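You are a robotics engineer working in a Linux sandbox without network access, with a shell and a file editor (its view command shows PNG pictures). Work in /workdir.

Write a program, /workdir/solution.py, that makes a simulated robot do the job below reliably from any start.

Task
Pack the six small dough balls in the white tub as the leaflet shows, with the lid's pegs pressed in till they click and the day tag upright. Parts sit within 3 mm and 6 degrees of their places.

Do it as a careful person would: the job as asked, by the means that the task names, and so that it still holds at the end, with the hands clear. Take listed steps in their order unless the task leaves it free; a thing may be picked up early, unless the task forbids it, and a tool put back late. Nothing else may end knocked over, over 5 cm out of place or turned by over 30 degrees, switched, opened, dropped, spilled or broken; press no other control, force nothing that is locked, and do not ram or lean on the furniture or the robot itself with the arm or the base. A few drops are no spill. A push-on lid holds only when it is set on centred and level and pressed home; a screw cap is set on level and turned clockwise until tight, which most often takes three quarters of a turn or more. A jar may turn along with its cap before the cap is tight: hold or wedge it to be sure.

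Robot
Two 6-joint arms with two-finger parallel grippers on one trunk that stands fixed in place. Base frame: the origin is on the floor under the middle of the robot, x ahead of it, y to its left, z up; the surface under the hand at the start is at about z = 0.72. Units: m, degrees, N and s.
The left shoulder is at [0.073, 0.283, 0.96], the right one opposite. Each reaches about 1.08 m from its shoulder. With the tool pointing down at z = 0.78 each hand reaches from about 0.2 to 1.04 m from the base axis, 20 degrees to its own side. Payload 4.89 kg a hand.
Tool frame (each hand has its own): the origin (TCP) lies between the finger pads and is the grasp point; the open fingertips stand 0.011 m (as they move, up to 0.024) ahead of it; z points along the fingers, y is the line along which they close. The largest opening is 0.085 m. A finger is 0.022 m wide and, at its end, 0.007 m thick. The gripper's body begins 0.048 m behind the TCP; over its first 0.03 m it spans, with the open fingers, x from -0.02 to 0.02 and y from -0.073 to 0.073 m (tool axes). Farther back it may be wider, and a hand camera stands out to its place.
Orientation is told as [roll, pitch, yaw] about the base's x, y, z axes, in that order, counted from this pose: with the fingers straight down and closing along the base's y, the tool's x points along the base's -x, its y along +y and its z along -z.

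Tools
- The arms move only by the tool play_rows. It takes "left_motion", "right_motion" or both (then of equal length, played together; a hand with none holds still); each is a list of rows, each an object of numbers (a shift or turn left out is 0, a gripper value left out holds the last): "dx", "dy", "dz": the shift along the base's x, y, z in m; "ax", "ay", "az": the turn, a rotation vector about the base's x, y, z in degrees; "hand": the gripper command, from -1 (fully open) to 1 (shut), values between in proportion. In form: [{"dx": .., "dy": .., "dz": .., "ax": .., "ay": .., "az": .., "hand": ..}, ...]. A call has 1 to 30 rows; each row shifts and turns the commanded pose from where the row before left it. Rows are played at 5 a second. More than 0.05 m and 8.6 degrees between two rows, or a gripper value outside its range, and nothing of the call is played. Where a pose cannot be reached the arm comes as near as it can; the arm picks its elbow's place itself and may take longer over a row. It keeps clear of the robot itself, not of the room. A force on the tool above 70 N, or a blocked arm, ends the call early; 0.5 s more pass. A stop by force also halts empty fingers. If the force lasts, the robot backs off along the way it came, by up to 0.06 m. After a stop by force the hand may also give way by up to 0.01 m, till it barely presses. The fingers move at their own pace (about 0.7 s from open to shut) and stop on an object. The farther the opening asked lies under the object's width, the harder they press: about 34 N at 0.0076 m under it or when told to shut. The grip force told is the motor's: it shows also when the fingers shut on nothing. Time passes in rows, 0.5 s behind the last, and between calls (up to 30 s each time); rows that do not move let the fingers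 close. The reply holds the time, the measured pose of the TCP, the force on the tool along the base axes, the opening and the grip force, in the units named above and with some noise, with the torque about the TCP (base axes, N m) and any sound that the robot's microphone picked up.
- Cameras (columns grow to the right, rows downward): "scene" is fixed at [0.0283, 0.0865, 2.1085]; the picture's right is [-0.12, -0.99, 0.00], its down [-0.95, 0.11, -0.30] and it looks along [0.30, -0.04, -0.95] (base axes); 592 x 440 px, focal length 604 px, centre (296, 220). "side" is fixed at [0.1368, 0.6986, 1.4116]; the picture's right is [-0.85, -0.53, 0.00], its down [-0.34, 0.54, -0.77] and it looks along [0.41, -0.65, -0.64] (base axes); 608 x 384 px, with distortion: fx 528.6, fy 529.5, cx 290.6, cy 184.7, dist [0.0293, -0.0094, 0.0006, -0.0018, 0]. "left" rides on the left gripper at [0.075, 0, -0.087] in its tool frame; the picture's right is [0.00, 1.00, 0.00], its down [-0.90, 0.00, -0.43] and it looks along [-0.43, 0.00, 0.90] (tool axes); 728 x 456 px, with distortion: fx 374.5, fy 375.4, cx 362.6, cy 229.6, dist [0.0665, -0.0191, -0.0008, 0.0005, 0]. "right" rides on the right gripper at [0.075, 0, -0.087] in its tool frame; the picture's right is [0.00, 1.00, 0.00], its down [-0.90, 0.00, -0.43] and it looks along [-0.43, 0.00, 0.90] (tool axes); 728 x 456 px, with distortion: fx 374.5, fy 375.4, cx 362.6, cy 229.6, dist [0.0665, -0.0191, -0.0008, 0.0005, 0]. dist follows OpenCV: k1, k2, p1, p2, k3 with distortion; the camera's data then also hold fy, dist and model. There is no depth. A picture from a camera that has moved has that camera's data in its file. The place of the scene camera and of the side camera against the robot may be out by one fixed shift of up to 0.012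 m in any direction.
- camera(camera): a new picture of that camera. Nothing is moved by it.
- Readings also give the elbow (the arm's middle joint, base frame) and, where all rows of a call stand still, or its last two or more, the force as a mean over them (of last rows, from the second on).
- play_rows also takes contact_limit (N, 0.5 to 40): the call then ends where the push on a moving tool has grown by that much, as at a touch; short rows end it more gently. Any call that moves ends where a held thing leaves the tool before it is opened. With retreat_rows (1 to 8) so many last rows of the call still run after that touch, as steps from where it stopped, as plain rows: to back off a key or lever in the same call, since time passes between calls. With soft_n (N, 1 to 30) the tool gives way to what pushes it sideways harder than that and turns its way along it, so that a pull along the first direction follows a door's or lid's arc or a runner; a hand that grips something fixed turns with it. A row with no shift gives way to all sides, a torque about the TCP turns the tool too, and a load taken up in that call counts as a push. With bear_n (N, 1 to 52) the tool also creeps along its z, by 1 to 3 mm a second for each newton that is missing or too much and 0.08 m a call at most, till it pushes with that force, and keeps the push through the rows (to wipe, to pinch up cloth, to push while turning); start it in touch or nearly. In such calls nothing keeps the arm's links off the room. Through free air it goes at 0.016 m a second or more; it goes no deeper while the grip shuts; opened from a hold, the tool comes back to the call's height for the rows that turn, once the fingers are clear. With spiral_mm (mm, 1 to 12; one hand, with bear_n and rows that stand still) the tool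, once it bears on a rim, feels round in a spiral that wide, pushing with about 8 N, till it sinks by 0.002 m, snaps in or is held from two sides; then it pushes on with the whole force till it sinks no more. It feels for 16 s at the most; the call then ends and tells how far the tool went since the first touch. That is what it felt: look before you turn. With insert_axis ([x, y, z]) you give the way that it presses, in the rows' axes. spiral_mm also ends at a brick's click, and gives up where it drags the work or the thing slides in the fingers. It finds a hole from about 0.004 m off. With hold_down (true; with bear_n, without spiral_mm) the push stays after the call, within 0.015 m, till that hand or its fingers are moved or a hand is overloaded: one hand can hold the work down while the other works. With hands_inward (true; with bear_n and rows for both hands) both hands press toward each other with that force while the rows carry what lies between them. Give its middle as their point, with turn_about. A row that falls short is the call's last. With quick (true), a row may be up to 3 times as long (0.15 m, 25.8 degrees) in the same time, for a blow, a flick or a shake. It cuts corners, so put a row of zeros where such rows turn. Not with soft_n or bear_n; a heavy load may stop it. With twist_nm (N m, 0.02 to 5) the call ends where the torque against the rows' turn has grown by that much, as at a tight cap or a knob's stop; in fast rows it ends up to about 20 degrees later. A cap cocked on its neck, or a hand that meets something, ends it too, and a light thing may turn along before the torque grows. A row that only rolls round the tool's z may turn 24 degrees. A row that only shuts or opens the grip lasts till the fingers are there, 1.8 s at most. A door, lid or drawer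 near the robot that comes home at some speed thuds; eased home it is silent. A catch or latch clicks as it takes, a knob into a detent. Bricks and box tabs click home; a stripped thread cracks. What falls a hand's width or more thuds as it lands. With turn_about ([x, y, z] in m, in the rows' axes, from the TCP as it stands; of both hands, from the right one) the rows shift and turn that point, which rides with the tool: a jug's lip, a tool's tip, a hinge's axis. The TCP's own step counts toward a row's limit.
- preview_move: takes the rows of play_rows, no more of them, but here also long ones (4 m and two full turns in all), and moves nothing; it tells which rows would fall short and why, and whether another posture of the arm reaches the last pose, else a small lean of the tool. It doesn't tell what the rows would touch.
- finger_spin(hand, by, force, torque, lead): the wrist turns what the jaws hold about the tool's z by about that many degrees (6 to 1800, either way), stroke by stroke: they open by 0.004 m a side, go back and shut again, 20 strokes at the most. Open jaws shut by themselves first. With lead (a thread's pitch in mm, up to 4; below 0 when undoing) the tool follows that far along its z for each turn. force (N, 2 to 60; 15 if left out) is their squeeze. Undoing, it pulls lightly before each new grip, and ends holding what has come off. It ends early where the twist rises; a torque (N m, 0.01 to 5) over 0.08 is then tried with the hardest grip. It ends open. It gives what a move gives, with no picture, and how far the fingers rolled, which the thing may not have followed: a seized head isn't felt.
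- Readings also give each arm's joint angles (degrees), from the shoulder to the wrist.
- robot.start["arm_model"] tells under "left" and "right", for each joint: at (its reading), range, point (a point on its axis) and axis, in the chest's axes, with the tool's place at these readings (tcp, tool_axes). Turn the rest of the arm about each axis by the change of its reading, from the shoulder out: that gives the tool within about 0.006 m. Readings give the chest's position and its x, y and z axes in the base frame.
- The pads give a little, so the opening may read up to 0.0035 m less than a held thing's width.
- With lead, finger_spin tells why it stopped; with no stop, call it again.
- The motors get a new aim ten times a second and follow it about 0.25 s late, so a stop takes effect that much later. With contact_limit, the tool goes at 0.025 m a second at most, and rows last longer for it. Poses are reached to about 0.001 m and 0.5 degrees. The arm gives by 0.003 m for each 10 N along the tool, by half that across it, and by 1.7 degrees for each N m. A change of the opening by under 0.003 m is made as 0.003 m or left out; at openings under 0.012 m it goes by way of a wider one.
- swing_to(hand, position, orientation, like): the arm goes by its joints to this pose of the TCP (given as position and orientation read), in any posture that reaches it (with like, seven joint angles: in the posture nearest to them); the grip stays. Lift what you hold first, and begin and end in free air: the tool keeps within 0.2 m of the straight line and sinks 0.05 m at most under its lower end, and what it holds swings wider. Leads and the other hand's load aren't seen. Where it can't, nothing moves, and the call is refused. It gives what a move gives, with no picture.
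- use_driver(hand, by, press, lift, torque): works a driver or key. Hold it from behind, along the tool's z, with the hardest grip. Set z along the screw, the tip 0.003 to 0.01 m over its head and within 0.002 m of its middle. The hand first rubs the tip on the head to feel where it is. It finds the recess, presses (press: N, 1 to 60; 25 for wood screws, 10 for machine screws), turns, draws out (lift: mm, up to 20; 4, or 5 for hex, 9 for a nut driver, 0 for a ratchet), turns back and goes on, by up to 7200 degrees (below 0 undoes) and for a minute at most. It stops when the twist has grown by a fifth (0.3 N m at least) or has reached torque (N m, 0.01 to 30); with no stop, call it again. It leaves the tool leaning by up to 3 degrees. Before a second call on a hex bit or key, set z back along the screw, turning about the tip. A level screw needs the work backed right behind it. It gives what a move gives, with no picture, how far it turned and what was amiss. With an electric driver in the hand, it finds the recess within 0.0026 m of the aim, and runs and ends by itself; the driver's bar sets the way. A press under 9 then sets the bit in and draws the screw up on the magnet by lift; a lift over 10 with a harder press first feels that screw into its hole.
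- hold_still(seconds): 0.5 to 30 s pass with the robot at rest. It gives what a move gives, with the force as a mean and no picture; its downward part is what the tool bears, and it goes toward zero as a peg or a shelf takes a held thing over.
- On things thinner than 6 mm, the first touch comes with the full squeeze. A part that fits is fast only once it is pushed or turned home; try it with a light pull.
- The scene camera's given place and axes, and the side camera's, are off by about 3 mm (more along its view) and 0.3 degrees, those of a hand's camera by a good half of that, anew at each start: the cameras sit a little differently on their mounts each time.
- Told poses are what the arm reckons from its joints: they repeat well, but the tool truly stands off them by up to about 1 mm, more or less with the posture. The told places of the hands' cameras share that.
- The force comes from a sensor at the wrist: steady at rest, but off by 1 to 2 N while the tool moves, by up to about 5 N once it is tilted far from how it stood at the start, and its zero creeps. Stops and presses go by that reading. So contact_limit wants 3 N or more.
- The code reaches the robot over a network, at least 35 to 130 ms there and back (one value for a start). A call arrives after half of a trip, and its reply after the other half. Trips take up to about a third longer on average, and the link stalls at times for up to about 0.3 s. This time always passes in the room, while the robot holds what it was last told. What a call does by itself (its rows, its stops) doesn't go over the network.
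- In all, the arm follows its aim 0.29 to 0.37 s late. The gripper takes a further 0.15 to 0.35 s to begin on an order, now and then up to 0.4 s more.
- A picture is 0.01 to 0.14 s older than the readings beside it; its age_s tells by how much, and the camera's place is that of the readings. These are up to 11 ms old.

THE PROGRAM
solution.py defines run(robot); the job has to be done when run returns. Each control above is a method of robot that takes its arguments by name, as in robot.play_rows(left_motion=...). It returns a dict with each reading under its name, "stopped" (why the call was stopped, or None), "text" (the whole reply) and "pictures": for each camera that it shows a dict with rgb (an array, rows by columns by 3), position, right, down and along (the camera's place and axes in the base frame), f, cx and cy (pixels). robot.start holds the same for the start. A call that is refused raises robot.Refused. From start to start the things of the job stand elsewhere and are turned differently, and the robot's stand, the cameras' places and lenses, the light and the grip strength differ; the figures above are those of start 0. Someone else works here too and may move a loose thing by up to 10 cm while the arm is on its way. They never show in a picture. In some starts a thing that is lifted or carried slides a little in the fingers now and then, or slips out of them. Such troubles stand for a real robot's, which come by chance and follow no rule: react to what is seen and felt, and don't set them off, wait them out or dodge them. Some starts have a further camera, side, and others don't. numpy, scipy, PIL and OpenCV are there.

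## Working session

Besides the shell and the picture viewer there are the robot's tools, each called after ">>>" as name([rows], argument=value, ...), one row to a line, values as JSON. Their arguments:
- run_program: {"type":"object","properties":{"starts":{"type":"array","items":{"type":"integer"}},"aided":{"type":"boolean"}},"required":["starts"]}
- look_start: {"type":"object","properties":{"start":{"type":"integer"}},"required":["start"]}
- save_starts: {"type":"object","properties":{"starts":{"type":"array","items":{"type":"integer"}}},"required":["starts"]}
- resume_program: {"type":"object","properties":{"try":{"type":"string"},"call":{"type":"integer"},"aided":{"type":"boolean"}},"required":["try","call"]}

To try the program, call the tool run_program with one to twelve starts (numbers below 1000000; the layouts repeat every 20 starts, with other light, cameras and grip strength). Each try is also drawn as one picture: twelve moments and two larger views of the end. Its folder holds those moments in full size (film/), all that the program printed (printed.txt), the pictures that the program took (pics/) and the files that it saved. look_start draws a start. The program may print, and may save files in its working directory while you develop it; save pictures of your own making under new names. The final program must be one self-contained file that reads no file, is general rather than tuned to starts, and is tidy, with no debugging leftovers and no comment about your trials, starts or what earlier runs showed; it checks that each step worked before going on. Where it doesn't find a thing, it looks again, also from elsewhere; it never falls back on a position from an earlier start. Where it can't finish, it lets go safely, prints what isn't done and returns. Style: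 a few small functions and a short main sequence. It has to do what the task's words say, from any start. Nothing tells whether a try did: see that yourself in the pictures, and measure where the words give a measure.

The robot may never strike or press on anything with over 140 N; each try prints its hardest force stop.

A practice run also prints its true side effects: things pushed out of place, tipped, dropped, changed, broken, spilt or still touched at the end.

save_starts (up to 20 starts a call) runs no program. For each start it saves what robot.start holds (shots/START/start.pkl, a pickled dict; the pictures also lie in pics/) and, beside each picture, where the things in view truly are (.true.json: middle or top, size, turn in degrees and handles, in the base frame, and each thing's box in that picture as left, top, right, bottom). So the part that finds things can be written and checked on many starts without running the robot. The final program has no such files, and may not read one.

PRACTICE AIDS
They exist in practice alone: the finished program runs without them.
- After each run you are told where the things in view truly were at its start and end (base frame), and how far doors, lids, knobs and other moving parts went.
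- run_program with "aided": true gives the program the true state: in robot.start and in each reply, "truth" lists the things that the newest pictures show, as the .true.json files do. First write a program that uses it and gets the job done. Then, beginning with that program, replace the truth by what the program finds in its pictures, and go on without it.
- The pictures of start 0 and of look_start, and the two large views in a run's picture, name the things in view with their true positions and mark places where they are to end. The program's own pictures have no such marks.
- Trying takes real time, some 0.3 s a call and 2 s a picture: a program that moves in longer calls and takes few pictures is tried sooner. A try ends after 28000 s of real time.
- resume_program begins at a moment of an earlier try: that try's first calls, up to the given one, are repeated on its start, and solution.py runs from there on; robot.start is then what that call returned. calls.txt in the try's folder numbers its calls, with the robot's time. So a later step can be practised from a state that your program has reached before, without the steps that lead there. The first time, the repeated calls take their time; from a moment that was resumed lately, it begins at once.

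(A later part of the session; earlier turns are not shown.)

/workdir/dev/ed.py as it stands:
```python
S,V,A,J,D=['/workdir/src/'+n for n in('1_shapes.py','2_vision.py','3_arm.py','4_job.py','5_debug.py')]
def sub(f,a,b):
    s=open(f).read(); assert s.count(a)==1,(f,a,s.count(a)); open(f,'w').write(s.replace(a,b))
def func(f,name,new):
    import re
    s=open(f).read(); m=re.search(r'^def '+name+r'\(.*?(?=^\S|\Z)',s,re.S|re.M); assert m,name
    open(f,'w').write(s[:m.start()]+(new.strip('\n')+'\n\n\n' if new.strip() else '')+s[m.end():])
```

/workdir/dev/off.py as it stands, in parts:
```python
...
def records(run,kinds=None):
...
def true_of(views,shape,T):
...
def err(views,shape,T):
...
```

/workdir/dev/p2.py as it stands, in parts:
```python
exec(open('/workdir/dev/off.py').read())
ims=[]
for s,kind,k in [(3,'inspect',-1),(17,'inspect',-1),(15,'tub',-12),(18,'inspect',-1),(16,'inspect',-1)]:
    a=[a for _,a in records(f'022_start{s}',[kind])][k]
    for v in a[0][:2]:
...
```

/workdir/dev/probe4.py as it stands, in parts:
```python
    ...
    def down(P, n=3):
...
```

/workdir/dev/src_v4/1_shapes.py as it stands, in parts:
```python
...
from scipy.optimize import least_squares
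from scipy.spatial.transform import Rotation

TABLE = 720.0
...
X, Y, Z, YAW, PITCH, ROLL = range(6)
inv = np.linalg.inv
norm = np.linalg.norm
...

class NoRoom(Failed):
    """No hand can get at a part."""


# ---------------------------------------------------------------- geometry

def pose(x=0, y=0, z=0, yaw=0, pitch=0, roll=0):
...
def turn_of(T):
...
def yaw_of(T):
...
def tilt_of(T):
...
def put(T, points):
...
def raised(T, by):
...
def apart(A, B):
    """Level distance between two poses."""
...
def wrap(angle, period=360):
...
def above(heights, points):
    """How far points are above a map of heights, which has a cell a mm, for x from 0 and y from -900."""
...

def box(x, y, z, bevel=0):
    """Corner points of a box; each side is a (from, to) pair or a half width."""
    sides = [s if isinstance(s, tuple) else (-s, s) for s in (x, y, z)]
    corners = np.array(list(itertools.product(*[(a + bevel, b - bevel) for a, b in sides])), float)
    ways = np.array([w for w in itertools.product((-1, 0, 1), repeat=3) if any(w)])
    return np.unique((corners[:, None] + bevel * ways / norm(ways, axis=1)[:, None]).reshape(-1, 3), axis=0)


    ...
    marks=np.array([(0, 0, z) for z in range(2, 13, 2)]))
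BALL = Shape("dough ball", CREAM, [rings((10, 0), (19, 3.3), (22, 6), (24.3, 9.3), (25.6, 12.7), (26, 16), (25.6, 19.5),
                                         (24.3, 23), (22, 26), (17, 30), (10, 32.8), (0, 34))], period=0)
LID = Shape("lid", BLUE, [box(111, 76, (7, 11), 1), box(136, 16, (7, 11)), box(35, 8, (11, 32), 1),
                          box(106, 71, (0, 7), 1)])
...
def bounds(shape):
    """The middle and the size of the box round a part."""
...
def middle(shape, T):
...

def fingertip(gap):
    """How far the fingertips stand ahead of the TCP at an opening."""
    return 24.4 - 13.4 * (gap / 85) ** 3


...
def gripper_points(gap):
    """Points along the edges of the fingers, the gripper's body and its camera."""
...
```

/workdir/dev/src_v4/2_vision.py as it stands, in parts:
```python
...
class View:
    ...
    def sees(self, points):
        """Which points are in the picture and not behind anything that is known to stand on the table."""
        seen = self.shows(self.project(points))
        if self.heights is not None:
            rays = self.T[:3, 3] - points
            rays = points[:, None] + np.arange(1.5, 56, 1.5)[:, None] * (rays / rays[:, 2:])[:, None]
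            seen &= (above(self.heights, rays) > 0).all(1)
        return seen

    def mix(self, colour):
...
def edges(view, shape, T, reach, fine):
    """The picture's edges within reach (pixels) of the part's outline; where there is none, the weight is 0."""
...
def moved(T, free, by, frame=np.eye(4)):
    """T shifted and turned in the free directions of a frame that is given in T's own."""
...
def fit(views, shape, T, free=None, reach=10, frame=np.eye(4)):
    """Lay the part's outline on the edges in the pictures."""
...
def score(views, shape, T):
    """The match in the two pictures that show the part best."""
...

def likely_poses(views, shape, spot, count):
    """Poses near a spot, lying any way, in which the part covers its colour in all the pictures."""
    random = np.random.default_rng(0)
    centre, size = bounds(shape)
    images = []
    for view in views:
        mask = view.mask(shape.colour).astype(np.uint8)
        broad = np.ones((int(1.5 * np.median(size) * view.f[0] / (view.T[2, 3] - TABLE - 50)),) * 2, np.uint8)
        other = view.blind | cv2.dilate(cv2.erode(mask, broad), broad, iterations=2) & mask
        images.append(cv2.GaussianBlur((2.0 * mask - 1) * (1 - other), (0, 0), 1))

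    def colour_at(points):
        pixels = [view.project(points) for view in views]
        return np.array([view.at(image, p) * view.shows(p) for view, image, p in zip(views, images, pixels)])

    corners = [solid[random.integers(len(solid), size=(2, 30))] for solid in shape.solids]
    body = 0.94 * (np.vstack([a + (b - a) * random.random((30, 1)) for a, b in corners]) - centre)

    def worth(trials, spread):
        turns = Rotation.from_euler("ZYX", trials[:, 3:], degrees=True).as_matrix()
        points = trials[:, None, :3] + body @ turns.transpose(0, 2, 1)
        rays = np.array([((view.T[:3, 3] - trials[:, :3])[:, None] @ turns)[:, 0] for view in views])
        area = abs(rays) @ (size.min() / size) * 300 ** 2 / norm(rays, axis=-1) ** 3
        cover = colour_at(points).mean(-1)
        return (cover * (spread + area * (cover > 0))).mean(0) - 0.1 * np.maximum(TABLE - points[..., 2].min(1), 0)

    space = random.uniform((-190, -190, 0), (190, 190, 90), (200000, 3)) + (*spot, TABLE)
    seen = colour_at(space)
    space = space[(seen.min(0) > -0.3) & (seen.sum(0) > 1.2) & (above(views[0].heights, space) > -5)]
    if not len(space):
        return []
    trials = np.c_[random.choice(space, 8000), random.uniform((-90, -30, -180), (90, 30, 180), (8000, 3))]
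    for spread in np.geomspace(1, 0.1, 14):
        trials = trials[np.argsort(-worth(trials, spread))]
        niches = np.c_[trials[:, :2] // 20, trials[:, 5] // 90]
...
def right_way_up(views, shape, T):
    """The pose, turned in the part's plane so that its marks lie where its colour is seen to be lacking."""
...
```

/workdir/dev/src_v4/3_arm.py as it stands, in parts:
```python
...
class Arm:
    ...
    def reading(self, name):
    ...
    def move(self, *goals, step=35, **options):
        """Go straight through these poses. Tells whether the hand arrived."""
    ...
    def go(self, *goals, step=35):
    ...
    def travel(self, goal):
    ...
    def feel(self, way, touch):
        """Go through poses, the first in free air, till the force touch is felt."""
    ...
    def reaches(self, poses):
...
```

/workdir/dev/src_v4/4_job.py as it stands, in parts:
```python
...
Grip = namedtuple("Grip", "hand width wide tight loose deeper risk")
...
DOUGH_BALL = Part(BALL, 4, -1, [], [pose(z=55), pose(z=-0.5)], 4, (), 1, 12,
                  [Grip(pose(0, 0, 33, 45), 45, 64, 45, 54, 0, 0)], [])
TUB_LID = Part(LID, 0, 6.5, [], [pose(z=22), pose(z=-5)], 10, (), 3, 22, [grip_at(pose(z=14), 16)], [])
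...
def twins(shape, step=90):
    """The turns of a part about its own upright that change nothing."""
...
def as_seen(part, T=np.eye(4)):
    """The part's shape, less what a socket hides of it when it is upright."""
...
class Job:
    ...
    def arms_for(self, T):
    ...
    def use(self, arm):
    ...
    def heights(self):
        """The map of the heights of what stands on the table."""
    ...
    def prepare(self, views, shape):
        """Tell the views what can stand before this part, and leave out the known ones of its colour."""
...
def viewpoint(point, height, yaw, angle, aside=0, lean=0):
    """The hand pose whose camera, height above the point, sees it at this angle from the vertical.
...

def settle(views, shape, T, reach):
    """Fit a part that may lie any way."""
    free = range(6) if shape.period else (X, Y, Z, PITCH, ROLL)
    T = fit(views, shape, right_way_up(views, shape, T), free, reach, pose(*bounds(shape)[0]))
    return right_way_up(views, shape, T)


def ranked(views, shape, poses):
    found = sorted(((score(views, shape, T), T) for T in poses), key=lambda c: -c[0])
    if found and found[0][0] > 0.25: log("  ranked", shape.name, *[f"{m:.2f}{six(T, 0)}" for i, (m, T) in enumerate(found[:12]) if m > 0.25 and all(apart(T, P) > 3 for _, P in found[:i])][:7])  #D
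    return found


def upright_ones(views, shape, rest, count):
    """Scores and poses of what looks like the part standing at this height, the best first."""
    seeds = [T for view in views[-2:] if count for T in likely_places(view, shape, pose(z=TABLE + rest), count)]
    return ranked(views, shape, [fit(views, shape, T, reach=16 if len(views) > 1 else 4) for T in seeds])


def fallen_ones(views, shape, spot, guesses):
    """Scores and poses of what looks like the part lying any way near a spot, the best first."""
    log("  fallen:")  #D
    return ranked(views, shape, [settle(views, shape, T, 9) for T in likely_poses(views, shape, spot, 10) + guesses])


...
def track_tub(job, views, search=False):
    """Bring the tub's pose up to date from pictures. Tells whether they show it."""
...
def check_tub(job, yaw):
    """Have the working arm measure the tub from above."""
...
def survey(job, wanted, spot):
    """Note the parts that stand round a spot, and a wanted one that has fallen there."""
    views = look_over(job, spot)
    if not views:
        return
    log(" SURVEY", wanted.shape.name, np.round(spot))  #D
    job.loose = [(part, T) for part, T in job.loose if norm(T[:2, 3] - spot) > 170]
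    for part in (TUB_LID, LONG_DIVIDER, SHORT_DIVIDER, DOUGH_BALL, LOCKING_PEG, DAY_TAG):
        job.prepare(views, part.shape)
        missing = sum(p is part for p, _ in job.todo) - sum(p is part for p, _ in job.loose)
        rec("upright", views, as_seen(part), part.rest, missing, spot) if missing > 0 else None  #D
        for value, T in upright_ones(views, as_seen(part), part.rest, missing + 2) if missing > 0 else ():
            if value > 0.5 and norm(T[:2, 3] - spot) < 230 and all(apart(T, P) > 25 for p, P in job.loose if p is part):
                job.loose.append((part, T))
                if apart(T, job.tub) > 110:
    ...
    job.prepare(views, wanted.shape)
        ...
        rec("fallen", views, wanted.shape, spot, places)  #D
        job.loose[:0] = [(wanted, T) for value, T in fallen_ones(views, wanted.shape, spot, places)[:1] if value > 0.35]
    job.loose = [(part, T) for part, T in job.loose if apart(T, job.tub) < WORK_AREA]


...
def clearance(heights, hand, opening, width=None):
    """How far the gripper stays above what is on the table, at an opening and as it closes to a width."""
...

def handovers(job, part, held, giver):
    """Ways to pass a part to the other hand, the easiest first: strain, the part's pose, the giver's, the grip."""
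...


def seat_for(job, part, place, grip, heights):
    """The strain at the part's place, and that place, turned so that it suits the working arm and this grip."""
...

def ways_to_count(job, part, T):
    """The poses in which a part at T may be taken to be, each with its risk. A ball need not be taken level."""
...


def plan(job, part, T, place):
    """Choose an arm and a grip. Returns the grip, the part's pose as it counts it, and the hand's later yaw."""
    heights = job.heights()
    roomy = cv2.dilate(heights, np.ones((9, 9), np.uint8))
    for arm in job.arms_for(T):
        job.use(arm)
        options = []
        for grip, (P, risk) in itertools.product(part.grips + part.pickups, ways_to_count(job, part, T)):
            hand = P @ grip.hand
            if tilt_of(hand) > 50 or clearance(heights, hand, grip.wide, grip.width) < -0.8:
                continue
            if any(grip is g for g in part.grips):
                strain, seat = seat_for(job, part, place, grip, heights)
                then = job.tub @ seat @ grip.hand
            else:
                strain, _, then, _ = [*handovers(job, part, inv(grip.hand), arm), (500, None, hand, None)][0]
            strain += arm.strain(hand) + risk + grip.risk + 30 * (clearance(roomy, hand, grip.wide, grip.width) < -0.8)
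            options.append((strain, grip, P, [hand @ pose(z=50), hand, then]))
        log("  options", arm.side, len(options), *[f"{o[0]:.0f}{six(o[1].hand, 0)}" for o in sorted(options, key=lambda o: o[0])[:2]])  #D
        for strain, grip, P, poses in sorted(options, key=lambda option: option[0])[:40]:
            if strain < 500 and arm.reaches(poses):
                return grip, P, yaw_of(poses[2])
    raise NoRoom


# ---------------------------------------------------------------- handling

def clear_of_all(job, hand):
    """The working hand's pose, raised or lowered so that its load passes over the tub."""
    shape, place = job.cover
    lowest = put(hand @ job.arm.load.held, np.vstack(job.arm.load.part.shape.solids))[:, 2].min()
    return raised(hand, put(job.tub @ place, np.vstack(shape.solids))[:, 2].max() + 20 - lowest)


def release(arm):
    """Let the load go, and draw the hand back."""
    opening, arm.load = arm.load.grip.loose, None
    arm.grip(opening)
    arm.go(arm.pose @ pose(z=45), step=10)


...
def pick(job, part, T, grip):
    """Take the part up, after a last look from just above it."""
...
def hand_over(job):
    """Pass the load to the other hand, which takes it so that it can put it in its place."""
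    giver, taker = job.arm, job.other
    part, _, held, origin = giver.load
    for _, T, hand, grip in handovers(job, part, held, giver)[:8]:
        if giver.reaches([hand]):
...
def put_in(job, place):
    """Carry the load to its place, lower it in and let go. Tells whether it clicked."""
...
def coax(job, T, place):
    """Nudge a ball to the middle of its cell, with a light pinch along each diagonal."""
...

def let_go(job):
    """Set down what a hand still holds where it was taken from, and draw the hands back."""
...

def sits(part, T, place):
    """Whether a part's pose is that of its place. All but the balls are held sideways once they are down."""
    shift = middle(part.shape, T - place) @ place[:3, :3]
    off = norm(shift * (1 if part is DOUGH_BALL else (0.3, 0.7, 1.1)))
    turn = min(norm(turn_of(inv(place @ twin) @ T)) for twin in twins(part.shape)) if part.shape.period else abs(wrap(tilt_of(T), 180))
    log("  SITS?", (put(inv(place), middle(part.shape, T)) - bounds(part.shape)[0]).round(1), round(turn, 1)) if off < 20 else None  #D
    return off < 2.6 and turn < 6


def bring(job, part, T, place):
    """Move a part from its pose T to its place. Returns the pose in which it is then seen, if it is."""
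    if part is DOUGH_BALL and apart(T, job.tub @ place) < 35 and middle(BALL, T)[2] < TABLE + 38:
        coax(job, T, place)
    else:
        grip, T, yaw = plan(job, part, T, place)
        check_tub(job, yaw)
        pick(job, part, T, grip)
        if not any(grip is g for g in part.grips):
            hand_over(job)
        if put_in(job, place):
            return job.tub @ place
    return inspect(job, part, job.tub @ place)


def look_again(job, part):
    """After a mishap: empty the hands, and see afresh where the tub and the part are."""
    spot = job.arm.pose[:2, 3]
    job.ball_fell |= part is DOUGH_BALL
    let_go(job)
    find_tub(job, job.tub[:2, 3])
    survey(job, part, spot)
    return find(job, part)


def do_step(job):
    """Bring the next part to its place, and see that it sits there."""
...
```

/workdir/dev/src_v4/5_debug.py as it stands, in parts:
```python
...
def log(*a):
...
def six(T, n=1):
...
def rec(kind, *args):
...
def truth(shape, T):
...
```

```bash
cd /workdir; cat > dev/p3.py <<'EOF'
exec(open('/workdir/dev/off.py').read())
import time
def rms(views,shape,T):
    f=[edges(v,shape,T,4,True) for v in views]
    return np.mean(np.concatenate([np.where(e.weight>0,np.minimum(abs(e.offset),2),2) for e in f]))
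pts=np.vstack(BALL.solids); c=pose(*bounds(BALL)[0])
for s in (3,15,16,17,18):
    n0=0
    for k,(views,shape,T) in records(f'022_start{s}',['inspect']):
        if shape.name!='dough ball': continue
        t=true_of(views,shape,T)
        if t is None: continue
        if t['tilt']==0:
            n0+=1
            if n0%5: continue
        S=fit(views,shape,T,(X,Y,Z),16); m=middle(BALL,S)
        out=[]
        for flip in (0,180):
            best=[]
            for tilt,yaw in [(0,0)]+[(35,y) for y in range(0,360,90)]:
                P=pose(*m,yaw,0,tilt)@pose(roll=flip)@inv(c)
                P=fit(views,shape,P,(X,Y,Z,PITCH,ROLL),6,c)
                best.append((rms(views,shape,P),P))
            r,P=min(best,key=lambda b:b[0])
            out.append(f"rms {r:.2f} sc {score(views,shape,P):.2f} tilt {tilt_of(P):4.0f} low {put(P,pts)[:,2].min()-724:5.1f}")
        print(s,'true',t['tilt'],round(t['centre'][2]*1000),'|',' | '.join(out))
EOF
python dev/p3.py
```

```text
3 true 125 747 | rms 1.54 sc 0.17 tilt    4 low   8.8 | rms 1.39 sc 0.24 tilt  147 low   4.2
3 true 0 741 | rms 1.08 sc 0.89 tilt    7 low  -1.8 | rms 1.07 sc 0.88 tilt  173 low  -2.2
3 true 125 747 | rms 1.48 sc 0.17 tilt    3 low   7.8 | rms 1.43 sc 0.25 tilt  146 low   4.0
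3 true 0 737 | rms 0.60 sc 0.82 tilt    4 low  -4.5 | rms 0.61 sc 0.88 tilt  176 low  -5.5
3 true 125 747 | rms 1.00 sc 0.77 tilt   47 low   2.1 | rms 0.79 sc 0.77 tilt  132 low   2.4
3 true 144 744 | rms 1.68 sc 0.13 tilt   37 low -11.1 | rms 1.54 sc 0.23 tilt  149 low  -8.0
3 true 144 744 | rms 1.13 sc 0.65 tilt   32 low  -0.5 | rms 0.69 sc 0.94 tilt  149 low   0.2
3 true 144 744 | rms 0.79 sc 0.91 tilt   26 low   1.1 | rms 1.34 sc 0.35 tilt  149 low   4.5
3 true 29 743 | rms 0.80 sc 0.83 tilt   20 low  -0.5 | rms 0.75 sc 0.89 tilt  151 low  -1.7
3 true 29 743 | rms 0.81 sc 0.87 tilt   22 low  -0.7 | rms 0.83 sc 0.94 tilt  152 low  -1.7
3 true 28 743 | rms 0.92 sc 0.83 tilt   20 low  -0.5 | rms 0.87 sc 0.91 tilt  152 low  -1.4
3 true 0 741 | rms 0.55 sc 0.97 tilt    4 low  -0.4 | rms 0.55 sc 0.91 tilt  176 low  -1.3
3 true 144 744 | rms 0.64 sc 0.95 tilt   26 low   1.0 | rms 1.26 sc 0.39 tilt  170 low   4.1
3 true 144 744 | rms 0.76 sc 0.87 tilt   26 low   1.3 | rms 1.24 sc 0.41 tilt  170 low   4.4
3 true 144 744 | rms 0.69 sc 0.95 tilt   27 low   0.8 | rms 1.30 sc 0.39 tilt  151 low   4.1
3 true 144 744 | rms 0.79 sc 0.90 tilt   25 low   1.3 | rms 1.28 sc 0.42 tilt  171 low   4.6
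3 true 144 744 | rms 0.76 sc 0.88 tilt   26 low   1.4 | rms 1.25 sc 0.44 tilt  168 low   3.8
3 true 144 744 | rms 0.75 sc 0.90 tilt   26 low   1.4 | rms 1.27 sc 0.39 tilt  151 low   4.4
3 true 144 744 | rms 0.63 sc 0.94 tilt   26 low   0.9 | rms 1.27 sc 0.38 tilt  171 low   4.5
3 true 144 744 | rms 0.74 sc 0.93 tilt   28 low   0.8 | rms 1.28 sc 0.37 tilt  171 low   4.7
3 true 144 744 | rms 0.79 sc 0.90 tilt   25 low   1.0 | rms 1.27 sc 0.40 tilt  172 low   4.1
3 true 144 744 | rms 0.78 sc 0.91 tilt   27 low   0.8 | rms 1.29 sc 0.41 tilt  173 low   5.0
15 true 180 737 | rms 0.47 sc 0.75 tilt   10 low  -3.9 | rms 0.50 sc 0.73 tilt  170 low  -4.5
15 true 180 741 | rms 0.75 sc 0.78 tilt    2 low   2.8 | rms 0.74 sc 0.73 tilt  176 low   1.7
15 true 180 741 | rms 0.67 sc 0.79 tilt    3 low   2.2 | rms 0.68 sc 0.83 tilt  177 low   0.8
15 true 180 741 | rms 0.57 sc 0.92 tilt    2 low   1.9 | rms 0.58 sc 0.94 tilt  178 low   0.5
15 true 180 741 | rms 0.58 sc 0.87 tilt    3 low   2.1 | rms 0.62 sc 0.86 tilt  175 low   1.0
15 true 180 741 | rms 0.65 sc 0.85 tilt    4 low   1.4 | rms 0.68 sc 0.84 tilt  176 low   0.4
15 true 0 741 | rms 0.55 sc 0.87 tilt    8 low  -1.2 | rms 0.56 sc 0.91 tilt  175 low  -1.6
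15 true 0 741 | rms 0.61 sc 0.96 tilt    5 low  -0.7 | rms 0.60 sc 0.97 tilt  172 low  -1.9
15 true 180 741 | rms 0.68 sc 0.83 tilt    3 low   2.5 | rms 0.69 sc 0.83 tilt  178 low   1.1
15 true 180 741 | rms 0.66 sc 0.86 tilt    3 low   2.5 | rms 0.66 sc 0.82 tilt  177 low   1.3
15 true 180 741 | rms 0.81 sc 0.84 tilt    1 low   1.6 | rms 0.81 sc 0.90 tilt  176 low  -0.1
15 true 180 741 | rms 0.74 sc 0.78 tilt    1 low   1.5 | rms 0.75 sc 0.73 tilt  178 low   0.1
15 true 180 741 | rms 0.67 sc 0.89 tilt    4 low   1.6 | rms 0.68 sc 0.87 tilt  173 low   0.7
15 true 0 741 | rms 0.79 sc 0.68 tilt    1 low   0.2 | rms 0.81 sc 0.64 tilt  178 low  -1.5
16 true 0 741 | rms 0.45 sc 0.97 tilt    6 low  -0.9 | rms 0.49 sc 0.97 tilt  174 low  -1.6
16 true 32 747 | rms 0.49 sc 0.98 tilt   22 low   3.2 | rms 0.47 sc 0.98 tilt  157 low   2.7
16 true 0 741 | rms 0.50 sc 0.83 tilt    6 low  -0.7 | rms 0.52 sc 0.83 tilt  174 low  -1.3
16 true 0 741 | rms 0.47 sc 0.86 tilt    7 low  -0.9 | rms 0.52 sc 0.87 tilt  172 low  -1.4
17 true 144 744 | rms 0.51 sc 0.96 tilt   34 low   0.6 | rms 0.52 sc 0.96 tilt  146 low   0.8
17 true 180 741 | rms 0.49 sc 0.89 tilt    6 low   2.2 | rms 0.51 sc 0.91 tilt  175 low   1.5
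17 true 180 741 | rms 0.47 sc 0.92 tilt    5 low   2.0 | rms 0.50 sc 0.90 tilt  175 low   1.2
17 true 180 741 | rms 0.49 sc 0.89 tilt    5 low   2.1 | rms 0.49 sc 0.89 tilt  175 low   1.1
17 true 180 741 | rms 0.50 sc 0.95 tilt    5 low   2.0 | rms 0.50 sc 0.93 tilt  173 low   1.2
17 true 180 741 | rms 0.53 sc 0.89 tilt    5 low   2.0 | rms 0.58 sc 0.88 tilt  176 low   1.2
17 true 180 741 | rms 0.46 sc 0.90 tilt    5 low   1.8 | rms 0.46 sc 0.89 tilt  173 low   0.9
17 true 180 741 | rms 0.45 sc 0.94 tilt    5 low   1.8 | rms 0.45 sc 0.93 tilt  175 low   1.0
17 true 180 741 | rms 0.49 sc 0.93 tilt    7 low   1.7 | rms 0.51 sc 0.92 tilt  173 low   1.1
18 true 16 741 | rms 0.29 sc 1.00 tilt   13 low  -1.3 | rms 0.32 sc 0.98 tilt  167 low  -1.9
18 true 0 741 | rms 0.35 sc 0.98 tilt    5 low  -0.5 | rms 0.28 sc 0.99 tilt  175 low  -1.3
18 true 0 741 | rms 0.41 sc 0.89 tilt    6 low  -0.7 | rms 0.43 sc 0.91 tilt  174 low  -1.3
18 true 0 737 | rms 0.43 sc 0.96 tilt    7 low  -5.1 | rms 0.45 sc 0.96 tilt  173 low  -5.6
18 true 0 741 | rms 0.43 sc 0.95 tilt    6 low  -0.7 | rms 0.41 sc 0.97 tilt  173 low  -1.3
```

```bash
cd /workdir; grep -n "PRACTICE DROP peg" -A42 runs/022_start16/log.txt | grep -v "no reach\|  tub " | cut -c1-250
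```

```text
268:PRACTICE DROP peg 5 [123 0 139 90 0 0]
269-FAILED it is not between the fingers [597 -122 859 -2 0 0] 1089.0 | since grasp 8.2 s 293 mm
270-  ranked lid 0.92[601 1 765 -92 0 0]
272- SURVEY peg [ 597. -122.]
273-  ranked peg 0.27[641 -136 725 0 0 0]
274-  fallen:
275-  ranked peg 0.70[633 -134 750 81 -2 152] 0.67[661 -135 712 78 -13 -43] 0.63[642 -135 749 84 0 173] 0.53[654 -132 718 70 -21 -27] 0.49[667 -135 720 -83 -17 66]
277-  inspect peg [635.2 -135.3 744.4 82.5 -4.6 153.4] FREE 6.1 [0.33 0.49] | true-seen [ 8.7  0.1 -1.3] tilt 90
278-  options right 35 196[0 13 -11 90 -45 180] 196[0 17 -15 90 -45 180]
280-  last look [1.5 0.6 0 0 0 0] 0.31 1.0 | true-seen [ 7.2 -0.3 -0.9] tilt 90
281-    felt [642.5 -137 759.4 -9.6 18.7 7.3] [-0.3  1.   0.6] [ 1.5 -0.9  0.4]
282-  gripped 0 0.0 27.9 [-0.4 -2.2  8.9]
283-FAILED it is not between the fingers [643 -137 764 -10 19 7] 1138.1 | since grasp 0.0 s 0 mm
284-  ranked lid 0.92[602 2 765 -92 0 0]
286- SURVEY peg [ 643. -137.]
287-  ranked peg 0.27[643 -130 725 0 0 0]
288-  fallen:
289-  ranked peg 0.76[640 -129 749 38 -12 175] 0.40[664 -125 712 85 -13 -47]
291-  inspect peg [642.8 -128.8 745.2 37.7 -11.7 176.4] FREE 3.8 [0.57 0.62] | true-seen [ 5.  -0.3 -0.8] tilt 90
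292-  options right 19 218[0 17 -15 90 -45 180] 223[0 17 -15 -90 45 180]
294-  last look [0 -1.3 0 0 0 0] 0.49 1.0 | true-seen [ 6.3 -0.2 -0.5] tilt 90
295-    felt [639.7 -142 755.6 -72 46.6 17.4] [-1.   0.1  1.1] [ 0.7 -0.9  1.5]
296-  gripped 0 14.7 37.7 [ 1.5 -0.3  3.8]
297-FAILED it is not between the fingers [640 -142 756 -72 47 17] 1191.9 | since grasp 0.0 s 0 mm
298-  ranked lid 0.95[602 2 765 -92 0 0]
300- SURVEY peg [ 640. -142.]
301-  fallen:
302-  ranked peg 0.82[656 -129 705 -39 -18 10] 0.77[642 -129 750 -23 -12 -174] 0.77[646 -128 748 -76 -1 -176]
304-  inspect peg [657.2 -127.8 704.4 -38.6 -17 12.1] FREE 1.2 [0.43 0.41] | true-seen [2.4 0.6 9.8] tilt 90
305-  options right 0
306-  options left 0
307-NOROOM [657 -128 704 -39 -17 12]
309-  inspect peg [656.1 -127.8 703.2 -38.2 -15.2 12.2] FREE 1.5 [0.67 0.56] | true-seen [ 3.2  0.9 11. ] tilt 90
310-  options left 0
```

```bash
cd /workdir; cat > dev/p4.py <<'EOF'
exec(open('/workdir/dev/off.py').read())
import re
def on_its_face(shape, T):
    up, centre = T[2, :3], pose(*bounds(shape)[0])
    size = abs(up) if shape.period else np.array([norm(up[:2])] * 2 + [abs(up[2])])
    turn = pose()
    turn[:3, :3] = Rotation.align_vectors(up, up * (size == size.max()))[0].as_matrix()
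    return T @ centre @ turn @ inv(centre)
for run in sorted(os.listdir('runs')):
    if run[:3] not in('021','022'): continue
    seen=[]
    for k,(views,shape,T) in records(run,['inspect']):
        t=true_of(views,shape,T)
        if t is None or t['tilt']==0 or 'ball' in shape.name or any(norm(np.array(t['centre'])-c)<.003 for c in seen) or norm(err(views,shape,T))>30: continue
        seen.append(np.array(t['centre']))
        F=settle(views,shape,fit(views,shape,T,(X,Y,Z),16),6)
        P=on_its_face(shape,F); P=fit(views,shape,P,(X,Y,Z,YAW),4,inv(P)@pose(*middle(shape,P)))
        pts=np.vstack(shape.solids)
        print(run,shape.name,'true',t['tilt'],'| free',round(tilt_of(F),1),round(score(views,shape,F),2),err(views,shape,F).round(1),'| face',round(tilt_of(P),1),round(score(views,shape,P),2),err(views,shape,P).round(1),'low',put(P,pts)[:,2].min().round(1))
EOF
python dev/p4.py
```

```text
021_start1 short divider true 90 | free 91.9 0.96 [-0.2  0.2 -0. ] | face 90.0 0.94 [-0.2  0.1 -0.2] low 738.2
021_start10 short divider true 1 | free 1.4 0.98 [ 2.8 -0.8 -0.7] | face 0.0 0.88 [ 2.9 -1.2 -0.6] low 724.6
021_start6 short divider true 8 | free 7.8 0.85 [-0.7  0.7 -0.2] | face 0.0 0.38 [-2.8  0.5 -0.1] low 726.1
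021_start9 short divider true 8 | free 7.7 0.9 [ 0.5  0.7 -0.7] | face 0.0 0.4 [-1.6  0.8 -0.6] low 726.6
022_start11 long divider true 90 | free 93.4 0.94 [ 0.2  0.1 -1.1] | face 90.0 0.95 [ 0.4  0.1 -1.3] low 739.3
022_start11 short divider true 58 | free 57.7 0.93 [ 0.1  0.4 -0.1] | face 90.0 0.27 [ 0.4  0.5 -1.9] low 730.9
022_start12 long divider true 53 | free 53.1 0.94 [-0.4  1.2 -0.2] | face 90.0 0.42 [-0.9  1.3 -3. ] low 733.0
022_start14 long divider true 121 | free 120.8 0.89 [0.8 0.8 0.2] | face 90.0 0.36 [ 0.3  0.8 -3.2] low 731.2
022_start16 long divider true 89 | free 92.6 0.81 [-0.6  0.1 -0.7] | face 90.0 0.2 [-0.5  2.2 -0.3] low 749.3
022_start16 peg true 90 | free 153.0 0.49 [ 8.7  0.1 -1.3] | face 180.0 0.44 [ 7.7  0.3 -1.1] low 714.3
022_start16 peg true 90 | free 167.8 0.62 [ 5.  -0.3 -0.8] | face 180.0 0.56 [ 6.1  0.7 -0.1] low 713.4
022_start16 peg true 90 | free 20.8 0.41 [2.4 0.6 9.8] | face 0.0 0.39 [ 3.7  0.8 11.9] low 701.3
022_start18 short divider true 90 | free 89.8 0.9 [-0.1  0.  -0.7] | face 90.0 0.93 [-0.1  0.1 -0.7] low 738.7
022_start18 lid true 22 | free 156.2 0.86 [ 2.1 -6.1 14.4] | face 180.0 0.17 [ 1.8 -5.4 15.8] low 729.2
022_start29 long divider true 54 | free 54.2 0.93 [-0.   0.5  0.3] | face 90.0 0.51 [-1.2  0.7 -3.9] low 733.9
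022_start3 short divider true 90 | free 91.8 0.94 [ 0.4 -0.3 -0.8] | face 90.0 0.9 [ 0.6 -0.4 -0.9] low 738.9
022_start33 long divider true 90 | free 85.2 0.86 [-0.2 -0.2  0. ] | face 90.0 0.96 [-0.5 -0.2 -0.3] low 720.3
022_start7 long divider true 90 | free 95.2 0.81 [-0.  -0.9 -0.5] | face 90.0 0.89 [-0.5 -0.8 -0.4] low 720.4
022_start8 short divider true 82 | free 83.9 0.87 [-0.5 -0.2 -0.5] | face 90.0 0.75 [-0.  -0.4 -0.4] low 723.4
```

```bash
cd /workdir; cat > dev/p5.py <<'EOF'
exec(open('/workdir/dev/off.py').read())
for run in sorted(os.listdir('runs')):
    if run[:3] not in('021','022'): continue
    out={}
    for k,(views,shape,T) in records(run,['inspect']):
        if 'ball' not in shape.name: continue
        t=true_of(views,shape,T)
        if t is None or t['tilt'] not in (0,180) or t['centre'][2]<.74: continue
        c=np.array(t['centre'])*1000
        S=fit(views,shape,pose(*middle(shape,T)-(0,0,17)),(X,Y,Z),16)
        incell=views[0].heights[int(c[0]),int(c[1])+900]>722
        out.setdefault((t['tilt'],'cell' if incell else 'tray'),[]).append(round(S[2,3]-724,1))
    for k,v in sorted(out.items()): print(run,k,v)
EOF
python dev/p5.py
```

```text
021_start0 (0, 'cell') [0.6, 0.8, 0.4, 0.5, 0.7, 0.4]
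021_start0 (0, 'tray') [0.6, 0.3, 0.6, 0.3, 0.4, -0.0]
021_start1 (0, 'cell') [0.7, 0.5, 0.7, 0.8, 0.5, 0.5]
021_start1 (0, 'tray') [0.0, 0.2, 0.2, 0.2, 0.4, 0.2]
021_start10 (0, 'cell') [0.7, 0.3, 0.1, 0.5, 0.2, 0.3, 0.4]
021_start10 (0, 'tray') [0.0, -0.1, 0.2, 0.0, -0.5, -0.2]
021_start13 (0, 'cell') [-1.0, -1.2, -1.0, -0.8, 0.8, 0.6, -1.4, -1.2, -1.0, -1.1, 0.7, 0.6]
021_start13 (0, 'tray') [0.5, 0.5, 0.7, 0.7, -1.0, 0.5, 0.7, 0.5]
021_start2 (0, 'cell') [0.7, 0.6, 0.5, 0.4, 0.7, 0.5]
021_start2 (0, 'tray') [0.3, 0.1, 0.2, 0.4, 0.5, 0.3]
021_start4 (0, 'cell') [0.3, 0.3, 0.6, 0.4, 0.5, 0.6]
021_start4 (0, 'tray') [0.3, 0.8, 0.7, 0.3, 0.4, 0.3]
021_start6 (0, 'cell') [-23.2, 0.3, -0.8, 0.4, 0.6, 0.7, 0.6, 0.4, -0.4, 0.7, 0.4, 0.6, 0.8]
021_start6 (0, 'tray') [0.7, 0.6, 0.0, -0.3, 1.0, 0.8, 0.1]
021_start9 (0, 'cell') [0.7, 0.4, -0.3, 0.5, 0.2, 0.3, 0.3, 0.5, -0.4, 0.4, 0.3, 0.2]
021_start9 (0, 'tray') [0.1, 0.3, 0.0, 0.2, 0.1, 0.2, 0.2, -0.2]
022_start15 (0, 'cell') [0.7, -0.2, -0.1, -0.0, 0.4, 0.0, 0.1, -0.4]
022_start15 (0, 'tray') [-0.1, -0.3, 0.5, 0.1, 0.6, -0.1, 0.1, 0.3]
022_start15 (180, 'cell') [2.9, 2.1, 2.2, 2.6, 2.1, 2.7, 2.7, 1.7, 1.5, 2.2]
022_start16 (0, 'cell') [0.9, 0.7, 0.6, 0.7, 0.8, -0.5, 0.8, 0.6, 0.7, 0.3, 0.4, -0.7]
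022_start16 (0, 'tray') [0.5, 0.3, 0.5, 0.3, 0.0, 0.1]
022_start17 (0, 'tray') [0.3]
022_start17 (180, 'cell') [3.5, 3.1, 3.1, 3.1, 2.9, 3.0, 3.0, 3.2]
022_start18 (0, 'cell') [1.0, 0.7, 0.6, 1.0, 0.5, 0.7, 0.5, 1.0, 1.2, 1.1, 0.9, 0.7, 0.7, 0.4, 0.7, 0.8]
022_start18 (0, 'tray') [0.5, 0.1, 0.8, 0.7, -0.0, 0.5, 0.4]
022_start3 (0, 'cell') [0.5, 0.3, 0.3, 0.4, 0.3, 0.6, 0.5, 0.5, 0.4]
022_start3 (0, 'tray') [-0.8, -0.6, -0.9, -0.0, 0.0, -0.1, -0.2]
```

```bash
cd /workdir; cat > /tmp/e1.py <<'EOF'
exec(open('/workdir/dev/ed.py').read())
sub(S,'''class NoRoom(Failed):
    """No hand can get at a part."""


''','')
sub(S,"from scipy.spatial.transform import Rotation","from scipy.spatial import KDTree\nfrom scipy.spatial.transform import Rotation")
sub(S,'''def fingertip(gap):''','''def scatter(shape, count):
    """So many points in each solid of a part."""
    random = np.random.default_rng(0)
    corners = [solid[random.integers(len(solid), size=(2, count))] for solid in shape.solids]
    return np.vstack([a + (b - a) * random.random((count, 1)) for a, b in corners])


def on_its_face(shape, T):
    """The pose, tipped about the part's middle onto the face that is nearest to being down."""
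    up, centre, turn = T[2, :3], pose(*bounds(shape)[0]), pose()
    share = abs(up) if shape.period else np.r_[[norm(up[:2])] * 2, abs(up[2])]
    turn[:3, :3] = Rotation.align_vectors(up, up * (share == share.max()))[0].as_matrix()
    return T @ centre @ turn @ inv(centre)


def fingertip(gap):''')
sub(S,'''def box(x, y, z, bevel=0):''','''def in_sight(heights, eye, points):
    """Which points are not hidden from the eye by anything on a map of heights."""
    rays = eye - points
    rays = points[:, None] + np.arange(1.5, 56, 1.5)[:, None] * (rays / rays[:, 2:])[:, None]
    return (above(heights, rays) > 0).all(1)


def box(x, y, z, bevel=0):''')
sub(V,'''        if self.heights is not None:
            rays = self.T[:3, 3] - points
            rays = points[:, None] + np.arange(1.5, 56, 1.5)[:, None] * (rays / rays[:, 2:])[:, None]
            seen &= (above(self.heights, rays) > 0).all(1)
        return seen
''','''        return seen if self.heights is None else seen & in_sight(self.heights, self.T[:3, 3], points)
''')
sub(V,'''    corners = [solid[random.integers(len(solid), size=(2, 30))] for solid in shape.solids]
    body = 0.94 * (np.vstack([a + (b - a) * random.random((30, 1)) for a, b in corners]) - centre)

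''','')
sub(V,'''    centre, size = bounds(shape)
    images = []
''','''    centre, size = bounds(shape)
    body, images = 0.94 * (scatter(shape, 30) - centre), []
''')
sub(V,'def likely_poses(views, shape, spot, count):\n    """Poses near a spot,','def likely_poses(views, shape, spot, reach, count):\n    """Poses within reach of a spot,')
sub(V,'random.uniform((-190, -190, 0), (190, 190, 90), (200000, 3))','random.uniform((-reach, -reach, 0), (reach, reach, 90), (200000, 3))')

func(J,'settle','''
def settle(views, shape, T, reach):
    """Fit a part that may lie any way, though rather on one of its faces."""
    free = range(6) if shape.period else (X, Y, Z, PITCH, ROLL)
    T = fit(views, shape, right_way_up(views, shape, T), free, reach, pose(*bounds(shape)[0]))
    flat = on_its_face(shape, T)
    flat = fit(views, shape, flat, (X, Y, Z, YAW), 4, inv(flat) @ pose(*middle(shape, flat)))
    return right_way_up(views, shape, flat if score(views, shape, flat) > score(views, shape, T) - 0.04 else T)


def ball_side_up(views, T):
    """From above a ball looks alike either way up. If aslant, or level but high, it is taken to lie on its crown."""
    upright = fit(views, BALL, pose(*middle(BALL, T) - (0, 0, 17)), (X, Y, Z), 9)
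    on_crown = abs(wrap(tilt_of(T), 180)) > 20 or upright[2, 3] > TABLE + DOUGH_BALL.rest + 1.5
    log("  side up", round(tilt_of(T)), round(upright[2, 3], 1))  #D
    return T if on_crown == (tilt_of(T) > 90) else moved(T, [ROLL], [180], pose(z=17))
''')
func(J,'fallen_ones','''
def fallen_ones(views, shape, spot, reach, guesses):
    """Scores and poses of what looks like the part lying any way within reach of a spot, the best first."""
    log("  fallen:")  #D
    poses = [settle(views, shape, T, 9) for T in likely_poses(views, shape, spot, reach, 10) + guesses]
    return ranked(views, shape, [T for T in poses if put(T, np.vstack(shape.solids))[:, 2].min() > TABLE - 4
                                 and (shape is not LID or tilt_of(T) < 90)])
''')
sub(J,'''        job.loose[:0] = [(wanted, T) for value, T in fallen_ones(views, wanted.shape, spot, places)[:1] if value > 0.35]
''','''        found = fallen_ones(views, wanted.shape, spot, 190, places)
        job.loose[:0] = [(wanted, T) for value, T in found[:1] if value > 0.35]
''')
func(J,'inspect','''
def close_views(job, shape, T):
    """Two pictures of a part from near by, if possible with nothing in the way."""
    point, heights = middle(shape, T), job.heights()
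    height = max(130 + 0.5 * bounds(shape)[1][0], TABLE + 200 - point[2])
    along = wrap(yaw_of(T), 180) if shape.period else 0
    options = [[viewpoint(point, height, wrap(along + turn), 22, height * aside, lean) for aside in asides]
               for lean in (0, 20, 40) for turn in (0, 180, 90, -90) for asides in ((0.4, -0.4), (0.7, 0), (0, -0.7))]
    options = [poses for poses in options
               if abs(yaw_of(poses[0])) < 130 and all(clearance(heights, P, 12) > 5 for P in poses)]
    if tilt_of(T) > 10:
        points = put(T, scatter(shape, 50))
        options.sort(key=lambda poses: -min(round(3 * in_sight(heights, (P @ job.arm.mount)[:3, 3], points).mean())
                                            for P in poses))
    return job.views(options, opening=12)


def inspect(job, part, T):
    """The part's pose from two close pictures, if it is about at T."""
    shape = as_seen(part, T)
    if not (views := close_views(job, shape, T)):
        return None
    if apart(T, job.tub) < 150 and part is not TUB_LID:
        track_tub(job, views)
    job.prepare(views, shape)
    rec("inspect", views, shape, T)  #D
    shifted = fit(views, shape, T, (X, Y, Z), 16)
    free = settle(views, shape, shifted, 6)
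    level = fit(views, shape, raised(shifted, T[2, 3] - shifted[2, 3]), reach=6)
    value, best = score(views, shape, level), level
    if tilt_of(T) > 1 or value < max(score(views, shape, free) - 0.12, 0.5):
        value, best = [*fallen_ones(views, part.shape, middle(shape, T)[:2], 30, [free, level]), (0, T)][0]
    if part is DOUGH_BALL and job.ball_fell:
        best = ball_side_up(views, best)
    log("  inspect", shape.name, six(best), "level" if best is level else "FREE", round(value, 2), truth(shape, best))  #D
    return best if value > 0.35 else None
''')

func(J,'handovers','''
def hands_clash(a, a_opening, b, b_opening):
    gaps, _ = KDTree(gripper_points(round(a_opening))).query(
        put(inv(a) @ b, gripper_points(round(b_opening))), distance_upper_bound=3)
    return gaps.min() < 3


def handovers(job, part, held, grip, giver):
    """Ways to pass a part to the other hand, the easiest first: the part's pose, the giver's, and the new grip."""
    taker, ways, heights = job.arms[giver is job.arms[0]], [], job.heights()
    for new, twin in itertools.product([new for new in part.grips if tilt_of(new.hand) < 1], twins(part.shape, 30)):
        a, b = inv(held @ twin), new.hand
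        if hands_clash(a, grip.loose, b, new.wide + 4):
            continue
        side = (a[:3, 2] - b[:3, 2]) * giver.sign
        between = pose()
        between[:3, :3] = Rotation.align_vectors([(0, 1, 0), (0, 0, 1)], [side, a[:3, 2] + b[:3, 2] + 0.01],
                                                 [np.inf, 1])[0].as_matrix()
        for yaw, spin in itertools.product((0, -30, 30), range(0, 360, 45)):
            T = pose(max(job.tub[0, 3] - 60, 470), 0, TABLE + 160, yaw, spin) @ between @ pose(*-bounds(part.shape)[0])
            strain = giver.strain(T @ a) + taker.strain(T @ b) + new.risk + abs(yaw) / 2
            if strain < 300 and min(clearance(heights, T @ hand, 85) for hand in (a, b)) > 15:
                ways.append((strain, T, T @ a, new))
    return [way[1:] for way in sorted(ways, key=lambda way: way[0])]
''')
func(J,'ways_to_count','''
def ball_grips(T, yaw):
    """Grips from above round a ball that lies on its crown; the narrow ones fit a cell of a tub at this yaw."""
    for turn, slack in itertools.product(range(0, 360, 15), (12, -1)):
        hand = inv(T) @ pose(*middle(BALL, T) + (0, 0, 16), yaw + turn)
        width = np.ptp(BALL.solids[0] @ hand[:3, 1])
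        yield Grip(hand, width - 7, width + slack, round(width) - 7, width + 2, 0, 5 * (64 - width - slack))


def ways_to_take(job, part, T, heights):
    """The grips that there is room for, each with the pose in which it counts the part to be, and its risk."""
    if part is DOUGH_BALL and tilt_of(T) > 90:
        ways = [(grip, T, 0) for grip in ball_grips(T, yaw_of(job.tub))]
    elif part is DOUGH_BALL:  # it need not be taken level
        ways = [(part.grips[0], pose(*middle(BALL, T), yaw, lean) @ pose(0, 0, -17, -45), 3 * lean)
                for yaw in range(0, 360, 15) for lean in (0, 7, 15)]
    else:
        if not part.shape.period:
            T = T @ pose(yaw=np.degrees(np.arctan2(-T[2, 0], T[2, 1]))) if tilt_of(T) > 10 else pose(*T[:3, 3])
        ways = [(grip, T @ twin, 0) for grip in part.grips + part.pickups for twin in twins(part.shape, 15)]
    return ((grip, P, risk + grip.risk) for grip, P, risk in ways
            if tilt_of(P @ grip.hand) < 50 and clearance(heights, P @ grip.hand, grip.wide, grip.width) > -0.8)


def is_final(part, grip):
    """Whether the part can be put in its place with this grip."""
    return any(grip is final for final in part.grips)


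def with_margin(heights):
    return cv2.dilate(heights, np.ones((9, 9), np.uint8))
''')
func(J,'plan','''
def plan(job, part, T, place):
    """Choose an arm and a grip, if any will do: the grip, the part's pose as it counts it, and the hand's later yaw."""
    heights = job.heights()
    roomy, ways = with_margin(heights), list(ways_to_take(job, part, T, heights))
    for arm in job.arms_for(T) if ways else ():
        job.use(arm)
        options = []
        for grip, P, risk in ways:
            hand = P @ grip.hand
            strain, seat = seat_for(job, part, place, grip, heights) if is_final(part, grip) else (100, None)
            strain += arm.strain(hand) + risk + 30 * (clearance(roomy, hand, grip.wide, grip.width) < -0.8)
            if strain < 500:
                options.append((strain, grip, P, seat))
        log("  options", arm.side, len(options), *[f"{o[0]:.0f}{six(o[1].hand, 0)}" for o in sorted(options, key=lambda o: o[0])[:2]])  #D
        for _, grip, P, seat in sorted(options, key=lambda option: option[0])[:40]:
            then = [job.tub @ seat @ grip.hand] if is_final(part, grip) else [
                hand for _, hand, _ in handovers(job, part, inv(grip.hand), grip, arm)[:1]]
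            if then and arm.reaches([P @ grip.hand @ pose(z=50), P @ grip.hand, *then]):
                return grip, P, yaw_of(then[0]) * is_final(part, grip)
    return None


def plan_drag(job, part, T):
    """The shortest level shift after which there is room for a grip, and the hand pose on the part that makes it."""
    heights, points = job.heights(), put(T, scatter(part.shape, 200))
    roomy, size = with_margin(heights), bounds(part.shape)[1]
    along = T[:3, size.argmax()] * (1, 1, 0)
    heading = np.degrees(np.arctan2(along[1], along[0]))
    hands = [pose(*middle(part.shape, T) + share * size.max() * along, wrap(heading + turn)) @ pose(z=fingertip(0))
             for share in (0, 0.15, -0.15, 0.3, -0.3) for turn in (90, -90, 0, 180)]
    for distance, turn in itertools.product((15, 30, 45, 60, 80, 110), range(0, 360, 30)):
        path = np.linspace(0, distance * pose(yaw=heading + turn)[:3, 0], 16)
        gaps, shift = above(heights, points + path[:, None]).min(1), pose(*path[-1])
        if gaps.min() < min(gaps[0], 0) - 2.5 or not any(ways_to_take(job, part, shift @ T, roomy)):
            continue
        free = [hand for hand in hands if all(clearance(heights, pose(*by) @ hand, 0) > 0 for by in path)]
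        for arm, hand in itertools.product(job.arms_for(T), free):
            if arm.strain(hand) < 30:
                job.use(arm)
                if arm.reaches([hand, shift @ hand]):
                    return shift, hand
    return None
''')
sub(J,'''    part, _, held, origin = giver.load
    for _, T, hand, grip in handovers(job, part, held, giver)[:8]:''','''    part, old, held, origin = giver.load
    for T, hand, grip in handovers(job, part, held, old, giver)[:8]:''')
sub(J,'''def let_go(job):''','''def drag(job, shift, hand):
    """Press the shut fingers on a fallen part and draw it along."""
    arm = job.arm
    arm.grip(0)
    arm.travel(raised(hand, 60))
    arm.feel([raised(hand, 25), raised(hand, -2)], 4)
    arm.move(shift @ arm.pose, step=5, bear_n=5)
    log("  dragged", six(shift), six(arm.pose), arm.reading("force"))  #D
    arm.go(raised(arm.pose, 60), step=15)


def let_go(job):''')
func(J,'sits','''
def sits(part, T, place):
    """Whether a part's pose is that of its place. All but the balls are held sideways once they are down."""
    shift = middle(part.shape, T - place) @ place[:3, :3]
    off = norm(shift * (1 if part is DOUGH_BALL else (0.3, 0.7, 1.1)))
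    turns = [norm(turn_of(inv(place @ twin) @ T)) for twin in twins(part.shape)] if part.shape.period else [tilt_of(T)]
    log("  SITS?", (put(inv(place), middle(part.shape, T)) - bounds(part.shape)[0]).round(1), round(min(turns), 1)) if off < 20 else None  #D
    return off < 2.6 and min(turns) < 6
''')
func(J,'bring','''
def bring(job, part, T, place):
    """Move a part from its pose T to its place, or to where it is easier to take. Returns where to look for it."""
    off = middle(part.shape, T - job.tub @ place)
    in_cell = part is DOUGH_BALL and norm(off[:2]) < 35 and off[2] < 17
    if (not in_cell or tilt_of(T) > 90) and (choice := plan(job, part, T, place)):
        grip, T, yaw = choice
        if part is TUB_LID and middle(LID, T)[2] > TABLE + 20:  # it hides the tub
            pick(job, part, T, grip)
            return set_down(job.arm, job.first_seen)
        check_tub(job, yaw)
        pick(job, part, T, grip)
        if not is_final(part, grip):
            hand_over(job)
        job.clicked = put_in(job, place)
    elif in_cell:
        coax(job, T, place)
    elif tilt_of(T) > 20 and (choice := plan_drag(job, part, T)):
        drag(job, *choice)
        return choice[0] @ T
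    else:
        log("NOROOM", six(T, 0))  #D
        job.loose.append((part, T))
        return None
    return job.tub @ place
''')
EOF
echo
```

```text
(no output)
```

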